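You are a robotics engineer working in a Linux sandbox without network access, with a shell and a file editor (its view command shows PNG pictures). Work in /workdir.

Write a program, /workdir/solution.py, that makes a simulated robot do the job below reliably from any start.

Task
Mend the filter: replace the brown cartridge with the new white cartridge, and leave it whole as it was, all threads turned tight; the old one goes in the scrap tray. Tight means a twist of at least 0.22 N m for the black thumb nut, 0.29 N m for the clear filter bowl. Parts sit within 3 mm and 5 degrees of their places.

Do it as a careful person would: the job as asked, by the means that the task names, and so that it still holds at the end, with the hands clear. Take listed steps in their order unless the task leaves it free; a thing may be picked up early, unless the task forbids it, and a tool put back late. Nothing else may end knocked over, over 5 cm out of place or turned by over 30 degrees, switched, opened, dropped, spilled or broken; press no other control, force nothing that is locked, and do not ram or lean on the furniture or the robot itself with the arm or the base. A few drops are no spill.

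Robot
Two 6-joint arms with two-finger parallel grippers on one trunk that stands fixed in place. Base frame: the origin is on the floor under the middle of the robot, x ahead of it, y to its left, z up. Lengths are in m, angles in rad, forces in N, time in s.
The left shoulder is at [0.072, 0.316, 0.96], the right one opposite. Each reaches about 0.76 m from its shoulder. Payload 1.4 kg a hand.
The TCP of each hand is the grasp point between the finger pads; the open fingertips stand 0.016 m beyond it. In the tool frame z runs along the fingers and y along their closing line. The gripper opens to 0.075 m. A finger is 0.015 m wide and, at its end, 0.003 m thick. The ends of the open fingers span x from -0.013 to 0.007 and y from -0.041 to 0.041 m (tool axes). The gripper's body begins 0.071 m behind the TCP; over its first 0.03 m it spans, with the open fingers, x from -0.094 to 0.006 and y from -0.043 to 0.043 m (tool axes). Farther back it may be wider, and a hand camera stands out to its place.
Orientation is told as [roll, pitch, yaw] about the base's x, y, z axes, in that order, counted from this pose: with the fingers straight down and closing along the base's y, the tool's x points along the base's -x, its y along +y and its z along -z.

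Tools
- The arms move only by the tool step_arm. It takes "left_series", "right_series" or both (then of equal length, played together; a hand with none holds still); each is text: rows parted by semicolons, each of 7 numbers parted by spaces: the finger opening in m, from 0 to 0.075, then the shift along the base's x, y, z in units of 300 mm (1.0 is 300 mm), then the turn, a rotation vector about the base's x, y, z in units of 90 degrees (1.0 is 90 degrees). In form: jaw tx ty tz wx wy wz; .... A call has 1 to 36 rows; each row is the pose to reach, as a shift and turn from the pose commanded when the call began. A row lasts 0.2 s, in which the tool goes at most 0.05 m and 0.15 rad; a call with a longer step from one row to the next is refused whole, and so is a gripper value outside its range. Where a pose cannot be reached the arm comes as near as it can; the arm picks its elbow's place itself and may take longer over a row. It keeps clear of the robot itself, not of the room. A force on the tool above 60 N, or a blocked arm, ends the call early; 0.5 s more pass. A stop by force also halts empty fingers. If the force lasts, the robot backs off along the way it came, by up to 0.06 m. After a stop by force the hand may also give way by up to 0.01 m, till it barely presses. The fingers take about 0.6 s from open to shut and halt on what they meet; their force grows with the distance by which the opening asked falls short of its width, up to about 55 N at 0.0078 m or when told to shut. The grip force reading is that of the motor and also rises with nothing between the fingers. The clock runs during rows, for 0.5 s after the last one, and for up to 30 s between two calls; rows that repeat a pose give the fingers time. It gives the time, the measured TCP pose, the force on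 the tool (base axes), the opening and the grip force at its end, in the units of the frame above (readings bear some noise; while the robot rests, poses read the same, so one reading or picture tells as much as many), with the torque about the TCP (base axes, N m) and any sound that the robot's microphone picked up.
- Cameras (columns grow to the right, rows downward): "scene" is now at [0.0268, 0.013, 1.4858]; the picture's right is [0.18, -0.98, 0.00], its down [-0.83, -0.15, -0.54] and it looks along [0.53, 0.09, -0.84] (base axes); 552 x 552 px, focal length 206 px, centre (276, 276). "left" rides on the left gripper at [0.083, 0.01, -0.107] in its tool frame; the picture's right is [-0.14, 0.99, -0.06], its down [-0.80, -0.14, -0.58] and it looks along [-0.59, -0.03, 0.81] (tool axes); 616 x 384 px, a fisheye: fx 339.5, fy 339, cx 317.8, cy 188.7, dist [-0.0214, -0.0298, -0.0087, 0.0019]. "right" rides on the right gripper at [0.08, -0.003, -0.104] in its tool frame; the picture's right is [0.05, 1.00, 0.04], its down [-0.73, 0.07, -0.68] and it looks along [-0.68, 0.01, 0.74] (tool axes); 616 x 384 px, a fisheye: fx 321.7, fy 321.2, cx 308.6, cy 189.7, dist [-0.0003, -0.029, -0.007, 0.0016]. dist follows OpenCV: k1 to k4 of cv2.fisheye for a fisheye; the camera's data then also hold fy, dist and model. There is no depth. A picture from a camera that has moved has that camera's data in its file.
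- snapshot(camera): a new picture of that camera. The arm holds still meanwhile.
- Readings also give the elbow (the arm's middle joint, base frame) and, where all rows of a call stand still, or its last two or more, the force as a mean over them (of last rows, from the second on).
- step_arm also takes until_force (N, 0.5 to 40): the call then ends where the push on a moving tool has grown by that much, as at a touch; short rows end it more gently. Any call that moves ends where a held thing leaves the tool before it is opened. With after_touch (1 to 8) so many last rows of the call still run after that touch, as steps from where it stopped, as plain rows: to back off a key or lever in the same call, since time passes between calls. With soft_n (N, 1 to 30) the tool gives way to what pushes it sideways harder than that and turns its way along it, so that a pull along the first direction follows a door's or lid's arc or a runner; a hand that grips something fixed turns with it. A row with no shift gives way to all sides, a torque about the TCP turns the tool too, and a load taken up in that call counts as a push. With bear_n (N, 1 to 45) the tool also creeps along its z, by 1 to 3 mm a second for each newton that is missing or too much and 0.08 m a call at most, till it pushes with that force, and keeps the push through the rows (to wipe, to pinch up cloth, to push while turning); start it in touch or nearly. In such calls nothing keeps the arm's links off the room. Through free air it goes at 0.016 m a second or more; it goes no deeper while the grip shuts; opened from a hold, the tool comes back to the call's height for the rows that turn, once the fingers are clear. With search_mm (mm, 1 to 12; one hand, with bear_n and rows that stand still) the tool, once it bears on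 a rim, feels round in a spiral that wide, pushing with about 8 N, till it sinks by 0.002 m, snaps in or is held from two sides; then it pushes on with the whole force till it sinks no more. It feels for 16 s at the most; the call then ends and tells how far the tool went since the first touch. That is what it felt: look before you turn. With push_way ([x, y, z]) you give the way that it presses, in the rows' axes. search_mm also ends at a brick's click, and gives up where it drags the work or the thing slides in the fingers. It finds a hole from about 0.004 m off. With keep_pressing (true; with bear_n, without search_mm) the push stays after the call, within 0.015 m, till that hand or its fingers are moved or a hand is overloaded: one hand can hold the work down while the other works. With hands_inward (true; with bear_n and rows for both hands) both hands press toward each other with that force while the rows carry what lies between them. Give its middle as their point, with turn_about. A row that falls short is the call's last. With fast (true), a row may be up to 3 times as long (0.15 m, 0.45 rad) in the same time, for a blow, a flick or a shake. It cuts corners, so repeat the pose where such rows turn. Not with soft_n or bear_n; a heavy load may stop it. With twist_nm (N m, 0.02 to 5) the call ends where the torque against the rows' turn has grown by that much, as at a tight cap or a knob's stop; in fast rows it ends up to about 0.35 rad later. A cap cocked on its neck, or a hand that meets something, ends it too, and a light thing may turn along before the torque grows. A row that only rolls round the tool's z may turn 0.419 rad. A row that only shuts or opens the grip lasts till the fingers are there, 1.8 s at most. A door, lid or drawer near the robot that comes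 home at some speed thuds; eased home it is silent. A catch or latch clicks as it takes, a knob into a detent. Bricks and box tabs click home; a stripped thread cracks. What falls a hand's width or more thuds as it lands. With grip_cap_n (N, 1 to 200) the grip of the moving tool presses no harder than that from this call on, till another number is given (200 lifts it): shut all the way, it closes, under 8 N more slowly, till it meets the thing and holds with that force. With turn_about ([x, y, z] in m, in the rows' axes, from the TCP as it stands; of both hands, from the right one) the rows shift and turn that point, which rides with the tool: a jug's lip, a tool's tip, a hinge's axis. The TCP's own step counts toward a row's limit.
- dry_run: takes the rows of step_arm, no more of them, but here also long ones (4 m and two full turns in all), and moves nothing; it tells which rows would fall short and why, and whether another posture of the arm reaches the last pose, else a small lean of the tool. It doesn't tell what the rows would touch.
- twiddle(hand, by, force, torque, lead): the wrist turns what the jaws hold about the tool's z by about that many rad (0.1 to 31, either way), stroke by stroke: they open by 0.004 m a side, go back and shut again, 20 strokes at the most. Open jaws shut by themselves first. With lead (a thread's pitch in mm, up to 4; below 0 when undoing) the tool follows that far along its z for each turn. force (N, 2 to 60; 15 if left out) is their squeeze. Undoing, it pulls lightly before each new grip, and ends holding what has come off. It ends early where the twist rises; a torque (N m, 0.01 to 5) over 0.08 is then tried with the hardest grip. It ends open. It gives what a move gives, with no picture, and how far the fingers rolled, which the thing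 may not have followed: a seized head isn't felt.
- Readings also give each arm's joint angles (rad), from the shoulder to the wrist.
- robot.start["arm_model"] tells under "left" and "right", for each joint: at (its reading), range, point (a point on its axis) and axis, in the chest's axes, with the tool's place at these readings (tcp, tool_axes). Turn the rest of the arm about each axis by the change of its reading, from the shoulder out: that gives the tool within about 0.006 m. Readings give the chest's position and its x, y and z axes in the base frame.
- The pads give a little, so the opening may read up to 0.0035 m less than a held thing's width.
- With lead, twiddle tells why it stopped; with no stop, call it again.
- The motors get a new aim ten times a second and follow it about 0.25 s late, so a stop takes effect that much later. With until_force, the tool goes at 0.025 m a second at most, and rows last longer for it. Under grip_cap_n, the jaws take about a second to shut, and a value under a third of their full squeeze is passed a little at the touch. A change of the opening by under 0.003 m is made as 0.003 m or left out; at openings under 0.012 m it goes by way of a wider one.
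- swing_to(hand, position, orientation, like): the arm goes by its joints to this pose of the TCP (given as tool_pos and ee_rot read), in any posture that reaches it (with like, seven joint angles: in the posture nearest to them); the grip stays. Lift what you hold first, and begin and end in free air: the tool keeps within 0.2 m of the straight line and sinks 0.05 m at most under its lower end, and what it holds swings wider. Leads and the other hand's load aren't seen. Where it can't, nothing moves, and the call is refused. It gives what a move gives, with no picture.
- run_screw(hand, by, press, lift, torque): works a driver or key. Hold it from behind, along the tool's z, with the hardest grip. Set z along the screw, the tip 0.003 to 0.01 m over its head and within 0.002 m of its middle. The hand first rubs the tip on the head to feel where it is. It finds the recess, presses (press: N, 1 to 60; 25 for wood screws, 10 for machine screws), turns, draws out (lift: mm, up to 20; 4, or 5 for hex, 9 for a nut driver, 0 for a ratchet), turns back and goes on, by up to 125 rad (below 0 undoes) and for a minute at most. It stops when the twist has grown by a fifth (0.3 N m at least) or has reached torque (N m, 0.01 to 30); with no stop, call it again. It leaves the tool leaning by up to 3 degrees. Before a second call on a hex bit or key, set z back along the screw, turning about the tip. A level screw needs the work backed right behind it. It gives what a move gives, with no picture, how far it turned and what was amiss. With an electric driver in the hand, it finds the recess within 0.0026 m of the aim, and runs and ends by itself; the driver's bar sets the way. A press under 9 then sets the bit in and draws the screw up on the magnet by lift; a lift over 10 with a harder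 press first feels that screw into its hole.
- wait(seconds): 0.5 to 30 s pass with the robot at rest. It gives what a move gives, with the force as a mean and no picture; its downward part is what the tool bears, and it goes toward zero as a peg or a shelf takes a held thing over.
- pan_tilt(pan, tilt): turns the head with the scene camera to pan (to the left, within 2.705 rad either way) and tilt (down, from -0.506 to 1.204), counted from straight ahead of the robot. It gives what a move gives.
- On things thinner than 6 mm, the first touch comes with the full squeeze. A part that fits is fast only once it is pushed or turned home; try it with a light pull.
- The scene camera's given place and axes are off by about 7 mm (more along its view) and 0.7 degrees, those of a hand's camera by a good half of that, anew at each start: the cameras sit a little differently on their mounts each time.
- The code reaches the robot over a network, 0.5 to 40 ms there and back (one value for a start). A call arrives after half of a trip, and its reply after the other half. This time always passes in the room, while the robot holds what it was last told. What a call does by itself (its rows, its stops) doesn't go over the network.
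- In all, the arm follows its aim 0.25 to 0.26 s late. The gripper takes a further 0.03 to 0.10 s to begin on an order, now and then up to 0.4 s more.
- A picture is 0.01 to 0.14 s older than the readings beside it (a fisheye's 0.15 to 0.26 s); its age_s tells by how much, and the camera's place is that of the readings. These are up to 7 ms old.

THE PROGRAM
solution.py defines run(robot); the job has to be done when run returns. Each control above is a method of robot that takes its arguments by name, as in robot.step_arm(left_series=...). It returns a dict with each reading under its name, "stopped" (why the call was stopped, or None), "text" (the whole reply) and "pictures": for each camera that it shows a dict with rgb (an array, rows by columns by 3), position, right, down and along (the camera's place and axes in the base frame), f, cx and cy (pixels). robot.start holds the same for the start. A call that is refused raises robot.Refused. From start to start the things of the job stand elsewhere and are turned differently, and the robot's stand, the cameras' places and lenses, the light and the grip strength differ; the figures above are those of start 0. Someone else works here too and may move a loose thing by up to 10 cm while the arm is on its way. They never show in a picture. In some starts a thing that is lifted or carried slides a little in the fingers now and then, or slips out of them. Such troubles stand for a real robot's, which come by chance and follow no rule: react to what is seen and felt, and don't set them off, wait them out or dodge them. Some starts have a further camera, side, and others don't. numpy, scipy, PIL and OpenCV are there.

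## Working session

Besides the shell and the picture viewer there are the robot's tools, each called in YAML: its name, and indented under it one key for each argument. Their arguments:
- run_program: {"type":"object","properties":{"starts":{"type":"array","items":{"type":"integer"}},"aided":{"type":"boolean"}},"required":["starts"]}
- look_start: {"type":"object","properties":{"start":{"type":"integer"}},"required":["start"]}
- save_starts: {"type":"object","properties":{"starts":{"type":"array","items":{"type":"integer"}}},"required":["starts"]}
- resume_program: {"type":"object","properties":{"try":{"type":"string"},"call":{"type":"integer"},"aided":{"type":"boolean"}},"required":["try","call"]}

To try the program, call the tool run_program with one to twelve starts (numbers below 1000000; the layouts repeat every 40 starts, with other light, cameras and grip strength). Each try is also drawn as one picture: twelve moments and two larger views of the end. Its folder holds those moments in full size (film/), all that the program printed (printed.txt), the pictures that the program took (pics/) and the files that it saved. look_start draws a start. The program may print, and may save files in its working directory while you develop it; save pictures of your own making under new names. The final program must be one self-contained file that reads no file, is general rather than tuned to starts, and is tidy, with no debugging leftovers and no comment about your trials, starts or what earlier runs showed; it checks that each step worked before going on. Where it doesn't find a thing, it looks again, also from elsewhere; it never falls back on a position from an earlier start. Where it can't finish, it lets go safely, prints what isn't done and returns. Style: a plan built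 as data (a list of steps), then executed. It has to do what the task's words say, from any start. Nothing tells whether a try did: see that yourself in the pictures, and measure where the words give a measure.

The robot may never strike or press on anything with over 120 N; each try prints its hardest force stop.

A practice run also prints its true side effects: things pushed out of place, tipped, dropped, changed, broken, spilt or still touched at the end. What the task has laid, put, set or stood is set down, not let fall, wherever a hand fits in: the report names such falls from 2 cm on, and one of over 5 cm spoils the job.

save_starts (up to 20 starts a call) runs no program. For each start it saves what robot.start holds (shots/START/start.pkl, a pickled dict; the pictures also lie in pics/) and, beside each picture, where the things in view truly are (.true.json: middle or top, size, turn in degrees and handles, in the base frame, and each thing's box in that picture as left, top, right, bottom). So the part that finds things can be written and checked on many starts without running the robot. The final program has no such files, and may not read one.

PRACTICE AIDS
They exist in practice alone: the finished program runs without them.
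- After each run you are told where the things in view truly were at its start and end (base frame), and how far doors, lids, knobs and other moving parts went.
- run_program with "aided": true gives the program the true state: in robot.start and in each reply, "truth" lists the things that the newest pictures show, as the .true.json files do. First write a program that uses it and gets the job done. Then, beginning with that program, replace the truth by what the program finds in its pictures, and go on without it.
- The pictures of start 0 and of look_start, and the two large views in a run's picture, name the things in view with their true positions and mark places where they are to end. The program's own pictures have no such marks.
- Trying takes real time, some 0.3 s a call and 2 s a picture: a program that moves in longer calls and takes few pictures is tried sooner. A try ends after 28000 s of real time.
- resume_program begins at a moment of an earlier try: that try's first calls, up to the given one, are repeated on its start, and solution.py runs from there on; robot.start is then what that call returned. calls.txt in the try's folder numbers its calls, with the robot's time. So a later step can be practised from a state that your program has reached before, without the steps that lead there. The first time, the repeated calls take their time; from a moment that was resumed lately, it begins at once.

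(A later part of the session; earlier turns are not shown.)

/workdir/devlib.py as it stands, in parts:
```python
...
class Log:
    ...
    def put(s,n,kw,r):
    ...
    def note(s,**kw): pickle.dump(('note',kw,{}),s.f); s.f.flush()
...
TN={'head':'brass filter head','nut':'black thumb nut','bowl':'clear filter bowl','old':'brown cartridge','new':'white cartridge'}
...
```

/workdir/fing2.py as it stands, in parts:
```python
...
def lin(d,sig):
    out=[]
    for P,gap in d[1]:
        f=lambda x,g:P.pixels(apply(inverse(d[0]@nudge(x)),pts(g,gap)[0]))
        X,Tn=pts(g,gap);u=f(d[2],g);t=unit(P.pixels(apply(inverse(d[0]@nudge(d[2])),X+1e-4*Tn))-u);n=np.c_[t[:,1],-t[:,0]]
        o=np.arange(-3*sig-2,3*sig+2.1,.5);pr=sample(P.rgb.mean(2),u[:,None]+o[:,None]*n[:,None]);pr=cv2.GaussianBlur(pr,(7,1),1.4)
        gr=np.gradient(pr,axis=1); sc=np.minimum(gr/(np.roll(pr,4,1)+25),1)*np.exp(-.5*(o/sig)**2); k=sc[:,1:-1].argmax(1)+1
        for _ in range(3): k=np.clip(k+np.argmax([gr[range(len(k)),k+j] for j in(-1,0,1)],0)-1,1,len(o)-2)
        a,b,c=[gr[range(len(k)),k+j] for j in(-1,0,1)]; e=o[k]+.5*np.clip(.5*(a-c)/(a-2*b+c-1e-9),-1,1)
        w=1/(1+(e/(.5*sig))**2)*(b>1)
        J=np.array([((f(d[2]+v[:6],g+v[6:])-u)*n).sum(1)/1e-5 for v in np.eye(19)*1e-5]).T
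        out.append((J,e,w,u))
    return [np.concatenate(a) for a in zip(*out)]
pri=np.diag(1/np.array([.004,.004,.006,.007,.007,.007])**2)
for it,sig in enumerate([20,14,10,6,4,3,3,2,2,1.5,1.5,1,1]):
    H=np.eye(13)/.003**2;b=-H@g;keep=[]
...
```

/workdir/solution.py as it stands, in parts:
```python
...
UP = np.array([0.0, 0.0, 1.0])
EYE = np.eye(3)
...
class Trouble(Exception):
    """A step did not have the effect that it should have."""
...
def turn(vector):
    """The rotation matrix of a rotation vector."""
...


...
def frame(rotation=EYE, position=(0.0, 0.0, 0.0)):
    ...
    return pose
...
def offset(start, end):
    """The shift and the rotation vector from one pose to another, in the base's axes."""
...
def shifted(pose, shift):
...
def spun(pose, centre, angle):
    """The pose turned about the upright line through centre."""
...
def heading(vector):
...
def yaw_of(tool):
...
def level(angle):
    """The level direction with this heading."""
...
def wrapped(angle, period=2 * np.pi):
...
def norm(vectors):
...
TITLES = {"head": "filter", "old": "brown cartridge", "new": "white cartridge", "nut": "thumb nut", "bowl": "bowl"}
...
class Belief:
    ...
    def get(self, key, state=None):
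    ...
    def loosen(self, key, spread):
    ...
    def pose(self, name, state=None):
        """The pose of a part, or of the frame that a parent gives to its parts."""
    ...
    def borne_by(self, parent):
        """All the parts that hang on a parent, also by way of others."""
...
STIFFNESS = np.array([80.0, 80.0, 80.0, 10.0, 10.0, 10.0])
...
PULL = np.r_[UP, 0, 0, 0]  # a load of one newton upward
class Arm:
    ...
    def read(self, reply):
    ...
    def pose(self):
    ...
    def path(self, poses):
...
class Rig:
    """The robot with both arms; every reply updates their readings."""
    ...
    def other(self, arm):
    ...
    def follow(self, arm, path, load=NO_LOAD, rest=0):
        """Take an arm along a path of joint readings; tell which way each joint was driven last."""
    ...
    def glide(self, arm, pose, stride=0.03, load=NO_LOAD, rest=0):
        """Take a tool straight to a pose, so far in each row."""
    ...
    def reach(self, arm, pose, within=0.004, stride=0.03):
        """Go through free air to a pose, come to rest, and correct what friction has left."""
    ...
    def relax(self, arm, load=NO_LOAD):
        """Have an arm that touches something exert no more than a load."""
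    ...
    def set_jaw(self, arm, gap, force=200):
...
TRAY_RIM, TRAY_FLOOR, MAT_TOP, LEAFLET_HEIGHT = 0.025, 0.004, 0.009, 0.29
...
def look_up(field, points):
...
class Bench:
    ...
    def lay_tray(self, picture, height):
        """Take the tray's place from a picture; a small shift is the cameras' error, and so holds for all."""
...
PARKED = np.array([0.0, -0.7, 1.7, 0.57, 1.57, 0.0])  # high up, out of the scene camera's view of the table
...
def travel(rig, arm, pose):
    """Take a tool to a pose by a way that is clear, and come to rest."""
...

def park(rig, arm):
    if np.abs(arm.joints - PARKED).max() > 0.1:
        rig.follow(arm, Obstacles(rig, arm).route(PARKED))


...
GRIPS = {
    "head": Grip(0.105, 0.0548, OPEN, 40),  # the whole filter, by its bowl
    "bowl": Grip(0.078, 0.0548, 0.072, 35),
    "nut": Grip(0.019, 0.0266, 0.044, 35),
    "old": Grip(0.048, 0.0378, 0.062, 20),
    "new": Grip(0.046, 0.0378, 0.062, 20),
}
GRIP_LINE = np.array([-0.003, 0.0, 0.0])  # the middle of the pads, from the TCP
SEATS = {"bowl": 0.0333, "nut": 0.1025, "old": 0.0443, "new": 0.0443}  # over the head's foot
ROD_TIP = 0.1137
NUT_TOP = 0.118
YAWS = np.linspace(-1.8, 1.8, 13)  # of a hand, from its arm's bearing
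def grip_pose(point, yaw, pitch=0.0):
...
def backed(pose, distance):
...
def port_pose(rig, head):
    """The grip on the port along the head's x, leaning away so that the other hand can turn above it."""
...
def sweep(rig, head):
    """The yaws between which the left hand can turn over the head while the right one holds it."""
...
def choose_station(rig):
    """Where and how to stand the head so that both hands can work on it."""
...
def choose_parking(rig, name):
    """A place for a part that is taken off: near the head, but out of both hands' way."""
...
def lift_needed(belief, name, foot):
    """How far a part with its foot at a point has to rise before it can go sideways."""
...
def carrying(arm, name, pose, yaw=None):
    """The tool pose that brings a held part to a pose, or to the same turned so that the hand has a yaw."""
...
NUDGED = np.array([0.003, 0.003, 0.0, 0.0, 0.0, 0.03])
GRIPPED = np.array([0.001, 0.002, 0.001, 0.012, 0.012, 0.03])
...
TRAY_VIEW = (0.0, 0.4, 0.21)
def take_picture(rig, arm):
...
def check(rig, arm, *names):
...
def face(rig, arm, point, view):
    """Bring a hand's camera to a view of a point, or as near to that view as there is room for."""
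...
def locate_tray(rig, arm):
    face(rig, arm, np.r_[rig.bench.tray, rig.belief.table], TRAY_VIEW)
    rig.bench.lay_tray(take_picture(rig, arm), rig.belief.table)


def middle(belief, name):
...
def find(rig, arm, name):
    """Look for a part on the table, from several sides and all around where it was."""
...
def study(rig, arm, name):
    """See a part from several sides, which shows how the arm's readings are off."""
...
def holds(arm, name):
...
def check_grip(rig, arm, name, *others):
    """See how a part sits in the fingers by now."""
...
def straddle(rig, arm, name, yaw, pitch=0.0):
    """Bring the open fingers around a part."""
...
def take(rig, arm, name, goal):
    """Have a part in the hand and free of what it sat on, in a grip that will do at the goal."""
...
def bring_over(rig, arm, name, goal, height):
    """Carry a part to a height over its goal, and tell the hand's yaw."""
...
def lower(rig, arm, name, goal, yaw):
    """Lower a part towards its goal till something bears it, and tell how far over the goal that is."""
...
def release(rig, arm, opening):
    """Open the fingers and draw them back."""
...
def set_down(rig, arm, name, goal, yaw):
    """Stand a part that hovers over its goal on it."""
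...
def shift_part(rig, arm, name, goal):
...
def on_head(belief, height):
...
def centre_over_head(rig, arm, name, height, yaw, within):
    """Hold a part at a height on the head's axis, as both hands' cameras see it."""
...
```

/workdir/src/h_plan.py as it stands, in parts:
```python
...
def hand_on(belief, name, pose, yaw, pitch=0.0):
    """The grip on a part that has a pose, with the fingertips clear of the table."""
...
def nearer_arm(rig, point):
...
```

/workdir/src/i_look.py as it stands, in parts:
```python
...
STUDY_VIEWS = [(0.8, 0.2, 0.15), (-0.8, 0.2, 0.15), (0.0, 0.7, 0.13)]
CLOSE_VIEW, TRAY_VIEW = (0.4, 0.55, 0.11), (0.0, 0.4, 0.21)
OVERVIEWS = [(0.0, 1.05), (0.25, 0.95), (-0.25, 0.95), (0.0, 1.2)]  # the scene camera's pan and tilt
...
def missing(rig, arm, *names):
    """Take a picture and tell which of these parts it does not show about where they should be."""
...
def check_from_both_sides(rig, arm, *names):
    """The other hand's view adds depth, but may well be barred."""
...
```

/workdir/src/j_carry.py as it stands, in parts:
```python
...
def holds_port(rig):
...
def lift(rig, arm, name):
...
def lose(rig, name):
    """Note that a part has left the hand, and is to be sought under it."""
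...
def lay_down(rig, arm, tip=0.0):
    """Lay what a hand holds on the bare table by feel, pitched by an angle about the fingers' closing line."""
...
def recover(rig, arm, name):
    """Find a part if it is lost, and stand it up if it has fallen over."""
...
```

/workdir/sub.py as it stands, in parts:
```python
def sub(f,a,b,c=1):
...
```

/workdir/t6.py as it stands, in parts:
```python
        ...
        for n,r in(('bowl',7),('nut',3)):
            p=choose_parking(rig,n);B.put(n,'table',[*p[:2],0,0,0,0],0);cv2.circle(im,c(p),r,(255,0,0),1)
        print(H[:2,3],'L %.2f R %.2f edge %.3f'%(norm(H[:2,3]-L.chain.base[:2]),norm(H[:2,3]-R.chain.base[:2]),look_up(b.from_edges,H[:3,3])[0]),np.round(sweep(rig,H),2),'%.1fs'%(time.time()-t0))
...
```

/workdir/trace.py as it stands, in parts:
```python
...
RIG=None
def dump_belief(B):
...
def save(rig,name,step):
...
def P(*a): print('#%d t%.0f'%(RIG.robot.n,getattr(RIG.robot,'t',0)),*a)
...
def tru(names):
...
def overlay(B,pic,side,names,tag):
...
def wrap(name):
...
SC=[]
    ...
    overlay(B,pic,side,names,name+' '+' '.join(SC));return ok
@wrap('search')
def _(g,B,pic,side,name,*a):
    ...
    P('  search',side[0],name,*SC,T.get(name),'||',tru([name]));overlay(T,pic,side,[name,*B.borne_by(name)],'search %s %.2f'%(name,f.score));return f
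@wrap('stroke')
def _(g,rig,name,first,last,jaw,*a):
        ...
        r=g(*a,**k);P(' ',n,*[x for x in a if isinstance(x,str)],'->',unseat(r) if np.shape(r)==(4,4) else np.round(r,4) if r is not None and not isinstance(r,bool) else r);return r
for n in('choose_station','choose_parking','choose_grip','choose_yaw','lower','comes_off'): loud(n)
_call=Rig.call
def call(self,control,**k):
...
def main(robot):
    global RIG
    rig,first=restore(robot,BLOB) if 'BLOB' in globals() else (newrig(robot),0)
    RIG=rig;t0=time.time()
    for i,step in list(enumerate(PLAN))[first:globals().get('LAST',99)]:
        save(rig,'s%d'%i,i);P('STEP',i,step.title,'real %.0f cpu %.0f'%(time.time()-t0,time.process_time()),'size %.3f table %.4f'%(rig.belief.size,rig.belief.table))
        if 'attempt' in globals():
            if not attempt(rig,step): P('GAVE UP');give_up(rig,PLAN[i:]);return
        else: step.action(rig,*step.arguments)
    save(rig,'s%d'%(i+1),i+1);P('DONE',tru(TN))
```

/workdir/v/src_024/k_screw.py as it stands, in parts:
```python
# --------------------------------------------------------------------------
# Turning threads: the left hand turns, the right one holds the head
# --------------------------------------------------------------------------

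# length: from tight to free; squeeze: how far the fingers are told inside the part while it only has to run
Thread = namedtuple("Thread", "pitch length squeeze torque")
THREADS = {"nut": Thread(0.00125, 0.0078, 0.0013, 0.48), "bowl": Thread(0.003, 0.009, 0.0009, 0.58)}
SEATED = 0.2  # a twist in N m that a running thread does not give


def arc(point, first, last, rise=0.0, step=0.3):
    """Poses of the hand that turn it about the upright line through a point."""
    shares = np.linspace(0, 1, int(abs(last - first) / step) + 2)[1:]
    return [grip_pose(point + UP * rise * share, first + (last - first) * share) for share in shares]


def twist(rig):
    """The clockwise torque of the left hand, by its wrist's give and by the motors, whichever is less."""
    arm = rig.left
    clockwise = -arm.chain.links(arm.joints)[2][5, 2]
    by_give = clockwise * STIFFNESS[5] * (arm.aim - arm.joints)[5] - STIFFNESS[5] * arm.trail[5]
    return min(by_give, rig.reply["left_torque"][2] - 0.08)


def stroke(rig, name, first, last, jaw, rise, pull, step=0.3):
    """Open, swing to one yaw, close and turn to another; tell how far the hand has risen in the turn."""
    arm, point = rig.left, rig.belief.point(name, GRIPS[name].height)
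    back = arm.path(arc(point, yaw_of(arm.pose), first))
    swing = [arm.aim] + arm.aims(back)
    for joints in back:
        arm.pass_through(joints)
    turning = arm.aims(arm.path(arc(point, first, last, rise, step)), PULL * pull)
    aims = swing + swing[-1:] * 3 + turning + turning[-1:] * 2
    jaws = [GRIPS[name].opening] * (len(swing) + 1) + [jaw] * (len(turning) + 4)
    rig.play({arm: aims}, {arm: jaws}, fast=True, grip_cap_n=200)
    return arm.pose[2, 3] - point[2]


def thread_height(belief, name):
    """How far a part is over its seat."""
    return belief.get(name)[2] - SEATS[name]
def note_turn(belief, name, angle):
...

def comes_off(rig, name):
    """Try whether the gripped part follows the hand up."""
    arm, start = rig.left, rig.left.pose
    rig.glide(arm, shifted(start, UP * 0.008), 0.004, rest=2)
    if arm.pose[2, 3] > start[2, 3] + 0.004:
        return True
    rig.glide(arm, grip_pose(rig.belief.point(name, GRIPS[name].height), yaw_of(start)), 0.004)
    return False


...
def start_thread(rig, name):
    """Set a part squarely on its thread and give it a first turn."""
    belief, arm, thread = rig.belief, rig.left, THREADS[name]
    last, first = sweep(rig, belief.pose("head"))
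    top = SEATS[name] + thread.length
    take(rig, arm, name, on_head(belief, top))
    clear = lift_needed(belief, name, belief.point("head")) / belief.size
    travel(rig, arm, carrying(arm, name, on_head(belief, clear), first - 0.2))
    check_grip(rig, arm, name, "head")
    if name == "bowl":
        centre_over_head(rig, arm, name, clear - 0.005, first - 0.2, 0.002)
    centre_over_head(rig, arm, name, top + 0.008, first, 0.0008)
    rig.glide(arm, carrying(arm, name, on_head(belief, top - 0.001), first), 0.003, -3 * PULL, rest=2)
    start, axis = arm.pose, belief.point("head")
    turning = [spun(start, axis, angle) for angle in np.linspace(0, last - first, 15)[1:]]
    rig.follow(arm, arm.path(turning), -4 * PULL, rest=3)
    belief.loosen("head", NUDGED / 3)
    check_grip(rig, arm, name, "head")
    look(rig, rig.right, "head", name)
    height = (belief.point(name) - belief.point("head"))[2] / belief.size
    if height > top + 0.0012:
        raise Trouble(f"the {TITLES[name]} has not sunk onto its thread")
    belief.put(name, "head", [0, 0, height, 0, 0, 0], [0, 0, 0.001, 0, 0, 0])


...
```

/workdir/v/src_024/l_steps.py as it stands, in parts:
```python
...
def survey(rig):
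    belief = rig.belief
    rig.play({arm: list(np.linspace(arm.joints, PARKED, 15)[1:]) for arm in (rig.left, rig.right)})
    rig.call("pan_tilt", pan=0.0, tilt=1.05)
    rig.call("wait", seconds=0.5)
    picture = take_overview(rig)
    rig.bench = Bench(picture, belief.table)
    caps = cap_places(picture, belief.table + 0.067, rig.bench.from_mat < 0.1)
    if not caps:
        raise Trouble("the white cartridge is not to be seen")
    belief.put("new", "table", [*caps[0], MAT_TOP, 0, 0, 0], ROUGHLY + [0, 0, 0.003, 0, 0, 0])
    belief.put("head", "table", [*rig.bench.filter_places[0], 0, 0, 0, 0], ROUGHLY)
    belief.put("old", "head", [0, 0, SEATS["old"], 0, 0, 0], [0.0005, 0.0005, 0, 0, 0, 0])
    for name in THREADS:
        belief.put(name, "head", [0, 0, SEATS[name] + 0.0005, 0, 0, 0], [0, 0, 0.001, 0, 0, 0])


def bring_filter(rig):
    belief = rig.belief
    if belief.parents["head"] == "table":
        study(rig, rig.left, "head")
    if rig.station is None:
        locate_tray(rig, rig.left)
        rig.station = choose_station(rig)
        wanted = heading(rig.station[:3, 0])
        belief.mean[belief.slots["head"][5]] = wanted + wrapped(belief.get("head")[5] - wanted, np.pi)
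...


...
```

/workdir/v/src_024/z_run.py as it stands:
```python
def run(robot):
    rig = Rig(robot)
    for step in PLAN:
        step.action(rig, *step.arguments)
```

```bash
cd /workdir && cat > ed.py <<'E'
from sub import sub
sub('i','''    face(rig, arm, np.r_[rig.bench.tray, rig.belief.table], TRAY_VIEW)
    rig.bench.lay_tray(take_picture(rig, arm), rig.belief.table)
''','''    for _ in range(3):
        expected = rig.bench.tray
        face(rig, arm, np.r_[expected, rig.belief.table], TRAY_VIEW)
        rig.bench.lay_tray(take_picture(rig, arm), rig.belief.table)
        if norm(rig.bench.tray - expected) < 0.04:
            return
    raise Trouble("the views of the scrap tray do not agree")
''')
sub('g','''def park(rig, arm):
    if np.abs(arm.joints - PARKED).max() > 0.1:
''','''def is_parked(arm):
    return np.abs(arm.joints - PARKED).max() < 0.1


def park(rig, arm):
    if not is_parked(arm):
''')
s=open('src/k_screw.py').read()
a=s.index('# length: from tight');b=s.index('SEATED =')
s=s[:a]+s[b:]
s=s.replace('''does not give
''','''does not give
NEARLY_HOME = 0.004  # a part that stops higher over its seat has not run down its thread
''',1)
a=s.index('def comes_off')
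s=s[:a]+'''def height_over_head(belief, name):
    return (belief.point(name) - belief.point("head"))[2] / belief.size


def comes_off(rig, name):
    """Try whether the gripped part follows the hand up."""
    belief, arm, start = rig.belief, rig.left, rig.left.pose
    rig.glide(arm, shifted(start, UP * 0.008), 0.004, rest=3)
    if arm.pose[2, 3] > start[2, 3] + 0.004:
        on_thread = belief.get(name)
        belief.put(name, "left", [-GRIP_LINE[0], 0, -GRIPS[name].height * belief.size, 0, 0, 0], GRIPPED + RAISED)
        top = SEATS[name] + THREADS[name].length
        if not missing(rig, arm, name) and height_over_head(belief, name) > top + 0.003:
            return True
        belief.put(name, "head", on_thread, RAISED)
    rig.glide(arm, hand_on(belief, name, belief.pose(name), yaw_of(start)), 0.004)
    return False


def unscrew(rig, name):
    """Turn a part back, pulling lightly, till it is free in the hand."""
    belief, arm, thread = rig.belief, rig.left, THREADS[name]
    first, last = sweep(rig, belief.pose("head"))
    straddle(rig, arm, name, first)
    jaw = GRIPS[name].width * belief.size - 0.005
    for count in range(int(3.5 * np.pi * thread.length / thread.pitch / (last - first))):
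        if count == 0 or twist(rig) < -SEATED:
            rise = stroke(rig, name, first, last, 0.0, 0.003, 3.0, 0.08)
        else:
            rise = stroke(rig, name, first, last, jaw, 0.003, 3.0)
        note_turn(belief, name, last - first)
        if rise > 0.0045 and comes_off(rig, name):
            return
        if count % 4 == 0:
            belief.loosen("head", NUDGED)
            check(rig, arm, "head")
    raise Trouble(f"the {TITLES[name]} does not come off")


def start_thread(rig, name):
    """Set a part squarely on its thread and give it a first turn."""
    belief, arm, thread = rig.belief, rig.left, THREADS[name]
    last, first = sweep(rig, belief.pose("head"))
    top = SEATS[name] + thread.length
    take(rig, arm, name, on_head(belief, top))
    if norm(belief.get(name)[3:5]) > 0.12 or abs(belief.get(name)[0] + GRIP_LINE[0]) > 0.008:
        shift_part(rig, arm, name, frame(EYE, choose_parking(rig, arm, name)))  # for a straighter grip
        take(rig, arm, name, on_head(belief, top))
    clear = lift_needed(belief, name, belief.point("head")) / belief.size
    travel(rig, arm, carrying(arm, name, on_head(belief, clear), first - 0.2))
    check_grip(rig, arm, name, "head")
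    if name == "bowl":
        centre_over_head(rig, arm, name, clear - 0.005, first - 0.2, 0.002)
    centre_over_head(rig, arm, name, top + 0.008, first, 0.0009)
    rig.glide(arm, carrying(arm, name, on_head(belief, top - 0.001), first), 0.003, -3 * PULL, rest=2)
    start, axis = arm.pose, belief.point("head")
    turning = [spun(start, axis, angle) for angle in np.linspace(0, last - first, 15)[1:]]
    rig.follow(arm, arm.path(turning), -4 * PULL, rest=3)
    belief.loosen("head", NUDGED / 3)
    belief.loosen(name, GRIPPED)
    check_from_both_sides(rig, arm, name, "head")
    if height_over_head(belief, name) > top + 0.0012:
        raise Trouble(f"the {TITLES[name]} has not sunk onto its thread")
    belief.put(name, "head", [0, 0, height_over_head(belief, name), 0, 0, 0], RAISED / 2)


def run_down(rig, name):
    """Turn a part down to its seat, in a grip so light that it slips there."""
    belief, arm, thread = rig.belief, rig.left, THREADS[name]
    last, first = sweep(rig, belief.pose("head"))
    jaw = arm.gap - thread.squeeze
    for count in range(int(3 * np.pi * thread.length / thread.pitch / (first - last))):
        stroke(rig, name, first, last, jaw, thread.pitch * (last - first) / (2 * np.pi), -1.5 * (count < 3))
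        note_turn(belief, name, last - first)
        if twist(rig) > SEATED:
            break
        if count % 4 == 3:
            check(rig, arm, "head")
    rig.relax(arm)
    rig.set_jaw(arm, GRIPS[name].opening)
    check_seat(rig, name)


def check_seat(rig, name):
    rig.belief.loosen("head", NUDGED)
    check_from_both_sides(rig, rig.left, "head", name)
    if thread_height(rig.belief, name) > NEARLY_HOME:
        raise Trouble(f"the {TITLES[name]} has not run down its thread")


def tighten(rig, name):
    """Turn a part on in the hardest grip, little by little, till its twist is well over what is asked."""
    belief, arm, thread = rig.belief, rig.left, THREADS[name]
    last, first = sweep(rig, belief.pose("head"))
    for _ in range(8):
        yaw = first - 0.03
        stroke(rig, name, first, yaw, 0.0, 0.0, 0.0)
        point, firm = belief.point(name, GRIPS[name].height), 0
        while yaw > last and firm < 2:
            step = np.clip((thread.torque - twist(rig)) / 4, 0.025, 0.12)
            rig.follow(arm, arm.path([grip_pose(point, yaw - step)]), rest=2)
            yaw, firm = yaw - step, firm + 1 if twist(rig) > thread.torque else 0
        rig.relax(arm)
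        note_turn(belief, name, yaw - first)
        belief.loosen("head", NUDGED)
        if firm == 2:
            return
        check(rig, arm, "head")
    raise Trouble(f"the {TITLES[name]} does not get tight")


'''
s=s.replace('''    return arm.pose[2, 3] - point[2]
''','''    if not holds_port(rig):
        raise Trouble("the head has slipped from the right hand")
    if arm.gap < GRIPS[name].width * rig.belief.size - 0.004:
        lose(rig, name)
        raise Trouble(f"the {TITLES[name]} is not between the fingers")
    return arm.pose[2, 3] - point[2]
''')
s=s.replace('''    by_give = clockwise * STIFFNESS[5] * (arm.aim - arm.joints)[5] - STIFFNESS[5] * arm.trail[5]
    return min(by_give, rig.reply["left_torque"][2] - 0.08)
''','''    torques = np.array([clockwise * STIFFNESS[5] * (arm.aim - arm.joints)[5], rig.reply["left_torque"][2]])
    friction = np.array([STIFFNESS[5] * arm.trail[5], 0.08])
    return min(torques - np.clip(torques, -friction, friction), key=abs)
''')
open('src/k_screw.py','w').write(s)
sub('h','''GRIP_LINE =''','''# length: from tight to free; squeeze: how far the fingers are told inside the part while it only has to run
Thread = namedtuple("Thread", "pitch length squeeze torque")
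THREADS = {"nut": Thread(0.00125, 0.0078, 0.002, 0.52), "bowl": Thread(0.003, 0.009, 0.0009, 0.65)}
GRIP_LINE =''')

s=open('src/l_steps.py').read()
a=s.index('def bring_filter')
s=s[:a].replace('''    rig.call("pan_tilt", pan=0.0, tilt=1.05)
    rig.call("wait", seconds=0.5)
''','').replace('ROUGHLY + [0, 0, 0.003, 0, 0, 0]','ROUGHLY').replace('[0, 0, 0.001, 0, 0, 0]','RAISED / 2').replace('[0.0005, 0.0005, 0, 0, 0, 0]','NUDGED / 6')+'''def lay_out_work(rig):
    belief = rig.belief
    study(rig, rig.left)
    locate_tray(rig, rig.left)
    rig.station = choose_station(rig)
    wanted = heading(rig.station[:3, 0])  # either port will do, so the head's x is taken along the nearer one
    belief.mean[belief.slots["head"][5]] = wanted + wrapped(belief.get("head")[5] - wanted, np.pi)


def stands_at(belief, goal, shift, angle):
    way = offset(belief.pose("head"), goal)
    return belief.parents["head"] == "table" and norm(way[:2]) < shift and norm(way[3:]) < angle


def move_filter(rig, goal):
    recover(rig, rig.left, "head")
    if not stands_at(rig.belief, goal, 0.005, 0.05):
        shift_part(rig, rig.left, "head", goal)
    if not stands_at(rig.belief, goal, 0.012, 0.1):
        raise Trouble("the filter has come down beside its place")


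def bring_filter(rig):
    move_filter(rig, rig.station)
    study(rig, rig.left)


def return_filter(rig):
    move_filter(rig, rig.belief.home if rig.belief.get("home").any() else rig.station)


def hold_head(rig):
    belief, arm = rig.belief, rig.right

    def hand(distance):
        return backed(port_pose(rig, belief.pose("head")), distance)

    if holds_port(rig):
        way = offset(arm.pose, hand(0.0))
        if norm(way[:3]) < 0.007 and norm(way[3:]) < 0.17:
            return
        let_go_of_head(rig)
    if not rig.left.part:
        park(rig, rig.left)
    if arm.pictures < 4 or "head" in rig.lost:
        study(rig, arm)
    travel(rig, arm, hand(0.08))
    check(rig, arm, "head")
    if norm(offset(arm.pose, hand(0.08))[:3]) > 0.025:
        raise Trouble("the filter has moved")
    arm.jaw = PORT_OPENING
    rig.reach(arm, hand(0.03), 0.003, 0.015)
    check(rig, arm, "head")
    rig.reach(arm, hand(0.025), 0.0015)
    rig.glide(arm, hand(0.0), 0.006, rest=3)
    rig.set_jaw(arm, 0.0)
    if arm.gap > 0.028 * belief.size:  # a fingertip has caught the port's hexagon
        rig.set_jaw(arm, PORT_OPENING)
        belief.loosen("head", NUDGED)
        check(rig, arm, "head")
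        rig.glide(arm, shifted(hand(0.0), 0.003 * belief.pose("head")[:3, 0]), rest=3)
        rig.set_jaw(arm, 0.0)
    rig.relax(arm)
    belief.loosen("head", NUDGED)
    if not holds_port(rig):
        raise Trouble("the port is not between the fingers")
    check(rig, arm, "head")


def let_go_of_head(rig):
    release(rig, rig.right, PORT_OPENING)
    rig.belief.loosen("head", NUDGED)
    check(rig, rig.right, "head")
    rig.glide(rig.right, backed(rig.right.pose, 0.03))


def clear_hands(rig):
    if holds_port(rig):
        let_go_of_head(rig)
    for arm in (rig.left, rig.right):
        if arm.part:
            lay_down(rig, arm)
        park(rig, arm)


def take_off(rig, name):
    belief, arm = rig.belief, rig.left
    recover(rig, arm, "head")
    recover(rig, arm, name)
    if belief.parents[name] == "head":
        hold_head(rig)
        unscrew(rig, name)
    spot = choose_parking(rig, arm, name)
    if arm.part or norm(belief.point(name) - spot) > 0.025:
        shift_part(rig, arm, name, frame(EYE, spot))


def in_tray(rig):
    return rig.belief.parents["old"] == "table" and look_up(rig.bench.from_tray, rig.belief.middle("old")) < -0.015


def scrap_cartridge(rig):
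    belief, arm = rig.belief, rig.left
    recover(rig, arm, "head")
    locate_tray(rig, arm)
    if "old" in rig.lost and not arm.part:
        find(rig, arm, "old")
    if not in_tray(rig):
        recover(rig, arm, "old")
        goal = frame(EYE, [*rig.bench.tray, belief.table + TRAY_FLOOR])
        take(rig, arm, "old", goal)
        set_down(rig, arm, "old", goal, bring_over(rig, arm, "old", goal, TRAY_RIM + 0.01))
        locate_tray(rig, arm)
    if not in_tray(rig):
        raise Trouble("the brown cartridge is not in the scrap tray")


def feel_down_rod(rig, arm, height, yaw):
    """Let the white cartridge down to a height, trying a little to each side where it sticks."""
    belief = rig.belief
    for count in range(9):
        aside = 0.001 * np.sqrt(3 * count) * level(2.4 * count)
        if count:
            over = on_head(belief, height_over_head(belief, "new") + 0.006)
            rig.glide(arm, carrying(arm, "new", shifted(over, aside), yaw), 0.005)
        rig.glide(arm, carrying(arm, "new", shifted(on_head(belief, height), aside), yaw), 0.005, rest=2)
        if height_over_head(belief, "new") < height + 0.004:
            return
    raise Trouble("the white cartridge sticks on the rod")


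def fit_cartridge(rig):
    belief = rig.belief
    arm = next((each for each in (rig.left, rig.right) if each.part), nearer_arm(rig, belief.point("new")))
    park(rig, rig.other(arm))
    recover(rig, arm, "head")
    recover(rig, arm, "new")
    if belief.parents["new"] != "head":
        goal = on_head(belief, SEATS["new"])
        take(rig, arm, "new", goal)
        yaw = bring_over(rig, arm, "new", goal, lift_needed(belief, "new", goal[:3, 3]) + 0.005)
        face(rig, rig.other(arm), belief.point("head", 0.1), ROD_VIEW)
        check_grip(rig, arm, "new")
        check(rig, rig.other(arm), "head")
        centre_over_head(rig, arm, "new", ROD_TIP + 0.008, yaw, 0.0018)
        for height in (ROD_TIP - 0.009, ROD_TIP - 0.022, SEATS["new"] + 0.006):
            feel_down_rod(rig, arm, height, yaw)
        lower(rig, arm, "new", on_head(belief, SEATS["new"]), yaw)
        belief.put("new", "head", [0, 0, SEATS["new"], 0, 0, 0], NUDGED / 3)
        belief.loosen("head", NUDGED / 3)
        release(rig, arm, GRIPS["new"].opening)
    check_from_both_sides(rig, arm, "head", "new")


def screw_on(rig, name):
    belief, arm = rig.belief, rig.left
    recover(rig, arm, "head")
    recover(rig, arm, name)
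    hold_head(rig)
    if belief.parents[name] == "head" and thread_height(belief, name) > NEARLY_HOME:
        unscrew(rig, name)
    if belief.parents[name] == "head":
        straddle(rig, arm, name, sweep(rig, belief.pose("head"))[1])
        rig.set_jaw(arm, 0.0, GRIPS[name].force)
    else:
        start_thread(rig, name)
    run_down(rig, name)
    tighten(rig, name)
    release(rig, arm, GRIPS[name].opening)
    check_seat(rig, name)


Step = namedtuple("Step", "title action arguments", defaults=((),))

HANDS_AWAY = Step("take the hands away", clear_hands)
PLAN = [
    Step("look over the table", survey),
    Step("study the filter and choose a place to work", lay_out_work),
    Step("stand the filter where both hands reach it", bring_filter),
    Step("hold the filter's head", hold_head),
    Step("unscrew the bowl and set it aside", take_off, ("bowl",)),
    Step("unscrew the thumb nut and set it aside", take_off, ("nut",)),
    Step("let go of the head", clear_hands),
    Step("put the brown cartridge in the scrap tray", scrap_cartridge),
    Step("put the white cartridge on the rod", fit_cartridge),
    Step("hold the head again", hold_head),
    Step("screw the thumb nut on tight", screw_on, ("nut",)),
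    Step("screw the bowl on tight", screw_on, ("bowl",)),
    Step("let go of the mended filter", clear_hands),
    Step("stand the filter back in its place", return_filter),
    HANDS_AWAY,
]


'''
open('src/l_steps.py','w').write(s)
open('src/m_run.py','w').write('''# --------------------------------------------------------------------------
# Carrying out the plan
# --------------------------------------------------------------------------

TRIES = 6


def take_stock(rig):
    """After a trouble: see what the hands still hold, and get them clear of the work."""
    rig.call("wait", seconds=1.0)
    for arm in (rig.left, rig.right):
        name = arm.part
        if name and holds(arm, name):
            lift(rig, arm, name)
            rig.belief.loosen(name, 2 * SLID)
            rig.lost = rig.lost - {name} | set(missing(rig, arm, name))
        elif name:
            lose(rig, name)
            release(rig, arm, GRIPS[name].opening)
        elif not is_parked(arm) and not (arm is rig.right and holds_port(rig)):
            release(rig, arm, max(arm.gap + 0.012, PORT_OPENING))


def attempt(rig, step):
    """Every step picks up from wherever a trouble has left it."""
    for count in range(TRIES):
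        try:
            if count:
                take_stock(rig)
            step.action(rig, *step.arguments)
            return True
        except (Trouble, ValueError, IndexError, cv2.error) as trouble:
            print(f"Trying to {step.title}: {trouble}")
    return False


def give_up(rig, undone):
    attempt(rig, HANDS_AWAY)
    print("Not done:", "; ".join(step.title for step in undone if step is not HANDS_AWAY) or HANDS_AWAY.title)


''')
open('src/z_run.py','w').write('''def run(robot):
    rig = Rig(robot)
    for index, step in enumerate(PLAN):
        if not attempt(rig, step):
            give_up(rig, PLAN[index:])
            return
    print("The filter is mended.")
''')
sub('h','''ROD_TIP = 0.1137
''','''PORT_OPENING = 0.036
ROD_TIP = 0.1137
''')
sub('i','CLOSE_VIEW, TRAY_VIEW = (0.4, 0.55, 0.11), (0.0, 0.4, 0.21)','CLOSE_VIEW, TRAY_VIEW, ROD_VIEW = (0.4, 0.55, 0.11), (0.0, 0.4, 0.21), (-0.3, 0.7, 0.17)')

s=open('trace.py').read()
a=s.index("@wrap('search')");b=s.index("@wrap('stroke')")
s=s[:a]+'''PIC=[None]
@wrap('take_picture')
def _(g,*a): PIC[0]=g(*a);return PIC[0]
@wrap('search')
def _(g,rig,arm,name):
    B=rig.belief;d=dump_belief(B);SC.clear();ok=g(rig,arm,name);RIG.robot.note(kind='search',n=RIG.robot.n,side=arm.side,name=name,belief=d)
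    P('  search',arm.side[0],name,ok,len(SC),'first',SC[0],'top',*sorted(SC)[::-1][:4],B.parents[name],np.round(B.get(name),3),'||',tru([name]));overlay(B,PIC[0],arm.side,[name,*B.borne_by(name)],'search %s %s'%(name,max(SC)));return ok
def traced(step):
    def f(*a):
        try: step.action(*a)
        except Exception as e:
            P('TROUBLE',repr(e),'<'.join(x.name for x in traceback.extract_tb(e.__traceback__)[:0:-1] if x.name!='_'),'||',tru(TN))
            if not isinstance(e,Trouble): traceback.print_exc(file=sys.stdout)
            save(RIG,'x%d'%RIG.robot.n,PLAN.index(step));raise
    return step._replace(action=f)
'''+s[b:]
s=s.replace("'lower','comes_off'):","'lower','comes_off','take_stock','turn_up','lay_down','let_go_of_head','feel_down_rod'):")
a=s.index("        if 'attempt' in globals():");b=s.index("    save(rig,'s%d'%(i+1)")
s=s[:a]+'''        if 'HOOK' in globals(): HOOK(rig,i)
        if not attempt(rig,traced(step)): P('GAVE UP');give_up(rig,PLAN[i:]);return
'''+s[b:]
open('trace.py','w').write(s)
sub('t6.py','choose_parking(rig,n)','choose_parking(rig,L,n)')
E
python ed.py; python build.py devlib.py trace.py; cat > lint.py <<'E'
import ast,builtins,sys,re
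s=open(sys.argv[1] if sys.argv[1:] else 'solution.py').read();t=ast.parse(s)
d=set(dir(builtins))
for n in ast.walk(t):
    if isinstance(n,(ast.FunctionDef,ast.ClassDef)): d.add(n.name)
    if isinstance(n,ast.alias): d.add(n.asname or n.name)
import symtable
def walk(T):
    for x in T.get_symbols():
        if x.is_global() and x.get_name() not in G and x.get_name() not in dir(builtins): print('undefined',x.get_name(),'in',T.get_name())
        if T.get_type()=='function' and x.is_local() and not x.is_referenced() and not x.get_name().startswith(('_','.')) and not any(x.get_name() in [y.get_name() for y in c.get_symbols()] for c in T.get_children()): print('unused',x.get_name(),'in',T.get_name())
    for c in T.get_children(): walk(c)
T=symtable.symtable(s,'x','exec');G={x.get_name() for x in T.get_symbols() if x.is_assigned() or x.is_imported() or x.is_namespace()};walk(T)
print('once:',[g for g in G if len(re.findall(r'\b%s\b'%g,s))<2])
E
python lint.py
```

```text
unused gap in finger_edges
unused gap in hand_mask
unused tip in hand_mask
unused wedge in hand_mask
unused self in borne_by
unused parent in borne_by
unused self in slope
unused back in placed
unused size in placed
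unused gap in arm_spheres
unused radius in clearances
unused stride in route
unused choice in lambda
unused spot in strain
unused picture in missing
unused point in arc
unused rise in arc
unused start in start_thread
unused axis in start_thread
unused now in restore
undefined middle in lambda
undefined BLOB in main
undefined HOOK in main
once: ['tr']
```

```bash
cd /workdir && cat trace.py && wc -l src/*.py
```

```text
# dev instrumentation
import base64,zlib
RIG=None
def dump_belief(B):
    d={k:v for k,v in vars(B).items() if k!='chains'};d['postures']={k:tuple(v) for k,v in d['postures'].items()};return deepcopy(d)
def save(rig,name,step):
    g={k:v for k,v in vars(rig).items() if k not in('robot','belief','left','right','reply','bench')}
    pickle.dump((rig.robot.n,dump_belief(rig.belief),[{k:v for k,v in vars(a).items() if k not in('belief','chain')} for a in (rig.left,rig.right)],g,rig.start0,step,None if rig.bench is None else {k:(v.astype('float16') if getattr(v,'ndim',0)==2 and v.dtype!=bool else v) for k,v in vars(rig.bench).items()}),open(name+'.pkl','wb'))
def newrig(robot):
    st=robot.start
    rig=Rig(robot);rig.start0=dict({k:v for k,v in st.items() if k not in('truth','text')},pictures={k:dict(v,rgb=np.zeros((4,4,3))) for k,v in st['pictures'].items()});return rig
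def restore(robot,blob):
    n,d,A,g,st,step,b=pickle.loads(zlib.decompress(base64.b64decode(blob)));now=robot.start;robot.start=st;rig=newrig(robot);robot.n=n
    d['postures']={k:Posture(*v) for k,v in d['postures'].items()};vars(rig.belief).update(d);vars(rig).update(g)
    for a,v in zip((rig.left,rig.right),A): vars(a).update(v)
    if b: rig.bench=Bench.__new__(Bench);vars(rig.bench).update({k:(v.astype('float32') if getattr(v,'dtype',0)==np.float16 else v) for k,v in b.items()})
    return rig,step
def P(*a): print('#%d t%.0f'%(RIG.robot.n,getattr(RIG.robot,'t',0)),*a)
def mm(v): return np.array2string(np.asarray(v)*1000,precision=1,floatmode='fixed').replace('  ',' ').replace('  ',' ')
def tru(names):
    T=RIG.robot.truth
    return ' | '.join(f"{k} {T[TN[k]]['centre']} y{T[TN[k]]['yaw']:.0f} t{T[TN[k]]['tilt']}" for k in names if TN.get(k) in T)
def overlay(B,pic,side,names,tag):
    o=Outline(B,pic,side,names,B.mean);u=o.pixels(o.state);k=2
    if not hasattr(pic,'im'): pic.im=cv2.resize((255*(pic.rgb[...,::-1]/255)**.75).astype('uint8'),None,fx=k,fy=k,interpolation=cv2.INTER_CUBIC);pic.row=0
    for p,kd in zip(u,o.kinds): cv2.circle(pic.im,(int(p[0]*k+k/2),int(p[1]*k+k/2)),1,[(0,255,0),(0,255,255),(0,0,255)][kd],-1)
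    pic.row+=1;cv2.putText(pic.im,tag,(5,30+30*pic.row),0,1,(0,255,255),2);cv2.imwrite('fit%04d.jpg'%RIG.robot.n,pic.im)
def wrap(name):
    def deco(f):
        g=globals()[name];globals()[name]=lambda *a,**k:f(g,*a,**k)
    return deco
SC=[]
@wrap('fit_outline')
def _(g,*a,**k):
    f=g(*a,**k);SC.append('%.2f/%d'%(f.score,f.count));return f
@wrap('recognise')
def _(g,B,pic,side,name):
    RIG.robot.note(kind='look',n=RIG.robot.n,side=side,name=name,belief=dump_belief(B));SC.clear()
    rel=lambda:apply(inverse(B.tool(side)),middle(B,name));r0=rel()
    ok=g(B,pic,side,name);names=[name,*B.borne_by(name)]
    P('  look',side[0],name,*SC,'' if ok else 'FAIL',mm(rel()-r0),*['%s%s'%(n,mm(B.get(n)[2:3] if n in THREADS else B.get(n)[:2])) for n in names[1:] if n!='ports'],
      *(['hand',mm(B.get(name)[:5]),'head',mm(unseat(inverse(frame(EYE,B.point('head')))@B.pose(name))[:5])] if B.parents[name] in B.chains else []),'||',tru([n for n in names if n!='old' or len(names)==1]))
    overlay(B,pic,side,names,name+' '+' '.join(SC));return ok
PIC=[None]
@wrap('take_picture')
def _(g,*a): PIC[0]=g(*a);return PIC[0]
@wrap('search')
def _(g,rig,arm,name):
    B=rig.belief;d=dump_belief(B);SC.clear();ok=g(rig,arm,name);RIG.robot.note(kind='search',n=RIG.robot.n,side=arm.side,name=name,belief=d)
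    P('  search',arm.side[0],name,ok,len(SC),'first',SC[0],'top',*sorted(SC)[::-1][:4],B.parents[name],np.round(B.get(name),3),'||',tru([name]));overlay(B,PIC[0],arm.side,[name,*B.borne_by(name)],'search %s %s'%(name,max(SC)));return ok
def traced(step):
    def f(*a):
        try: step.action(*a)
        except Exception as e:
            P('TROUBLE',repr(e),'<'.join(x.name for x in traceback.extract_tb(e.__traceback__)[:0:-1] if x.name!='_'),'||',tru(TN))
            if not isinstance(e,Trouble): traceback.print_exc(file=sys.stdout)
            save(RIG,'x%d'%RIG.robot.n,PLAN.index(step));raise
    return step._replace(action=f)
@wrap('stroke')
def _(g,rig,name,first,last,jaw,*a):
    R0=rig.right.pose;r=g(rig,name,first,last,jaw,*a);L=rig.left
    P('  stroke %s %.2f>%.2f jaw %.1f gap %.1f rise %.1f lag6 %.0f Tz %.2f'%(name,first,last,jaw*1e3,L.gap*1e3,r*1e3,(L.aim-L.joints)[5]*1e3,rig.reply['left_torque'][2]),'gf',rig.reply['left_gripper_force'],'off',mm((apply(L.pose,GRIP_LINE)-rig.belief.point('head'))[:2]),'R',mm(offset(R0,rig.right.pose)),mm([rig.right.gap]));return r
@wrap('locate_tray')
def _(g,rig,arm):
    t=rig.bench.tray;g(rig,arm);P('  tray',t,rig.bench.tray,'||',rig.robot.truth.get('scrap tray',{}).get('centre'))
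LT=[0]
@wrap('twist')
def _(g,rig):
    r=g(rig);L=rig.left
    if LT[0]!=rig.robot.n and r>.15: P('  twist %.2f lag6 %.0f Tz %.2f yaw %.3f Ryaw %.3f'%(r,(L.aim-L.joints)[5]*1e3,rig.reply['left_torque'][2],yaw_of(L.pose),yaw_of(rig.right.pose)))
    LT[0]=rig.robot.n;return r
def loud(n):
    @wrap(n)
    def _(g,*a,**k):
        r=g(*a,**k);P(' ',n,*[x for x in a if isinstance(x,str)],'->',unseat(r) if np.shape(r)==(4,4) else np.round(r,4) if r is not None and not isinstance(r,bool) else r);return r
for n in('choose_station','choose_parking','choose_grip','choose_yaw','lower','comes_off','take_stock','turn_up','lay_down','let_go_of_head','feel_down_rod'): loud(n)
_call=Rig.call
def call(self,control,**k):
    r=_call(self,control,**k)
    x=[l for l in r['text'].split('\n') if l.split(':')[0].split('_')[0] not in('t','left','right','chest position','chest axes','head pan, tilt') and 'joints allow' not in l]
    if x or r['stopped']: P('  TEXT',r['stopped'],x)
    return r
Rig.call=call
def main(robot):
    global RIG
    rig,first=restore(robot,BLOB) if 'BLOB' in globals() else (newrig(robot),0)
    RIG=rig;t0=time.time()
    for i,step in list(enumerate(PLAN))[first:globals().get('LAST',99)]:
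        save(rig,'s%d'%i,i);P('STEP',i,step.title,'real %.0f cpu %.0f'%(time.time()-t0,time.process_time()),'size %.3f table %.4f'%(rig.belief.size,rig.belief.table))
        if 'HOOK' in globals(): HOOK(rig,i)
        if not attempt(rig,traced(step)): P('GAVE UP');give_up(rig,PLAN[i:]);return
    save(rig,'s%d'%(i+1),i+1);P('DONE',tru(TN))
  201 src/a_base.py
  154 src/b_model.py
  175 src/c_belief.py
  141 src/d_sight.py
  171 src/e_arm.py
  169 src/f_bench.py
  146 src/g_room.py
  206 src/h_plan.py
  198 src/i_look.py
  195 src/j_carry.py
  166 src/k_screw.py
  213 src/l_steps.py
   41 src/m_run.py
    7 src/z_run.py
 2183 total
```

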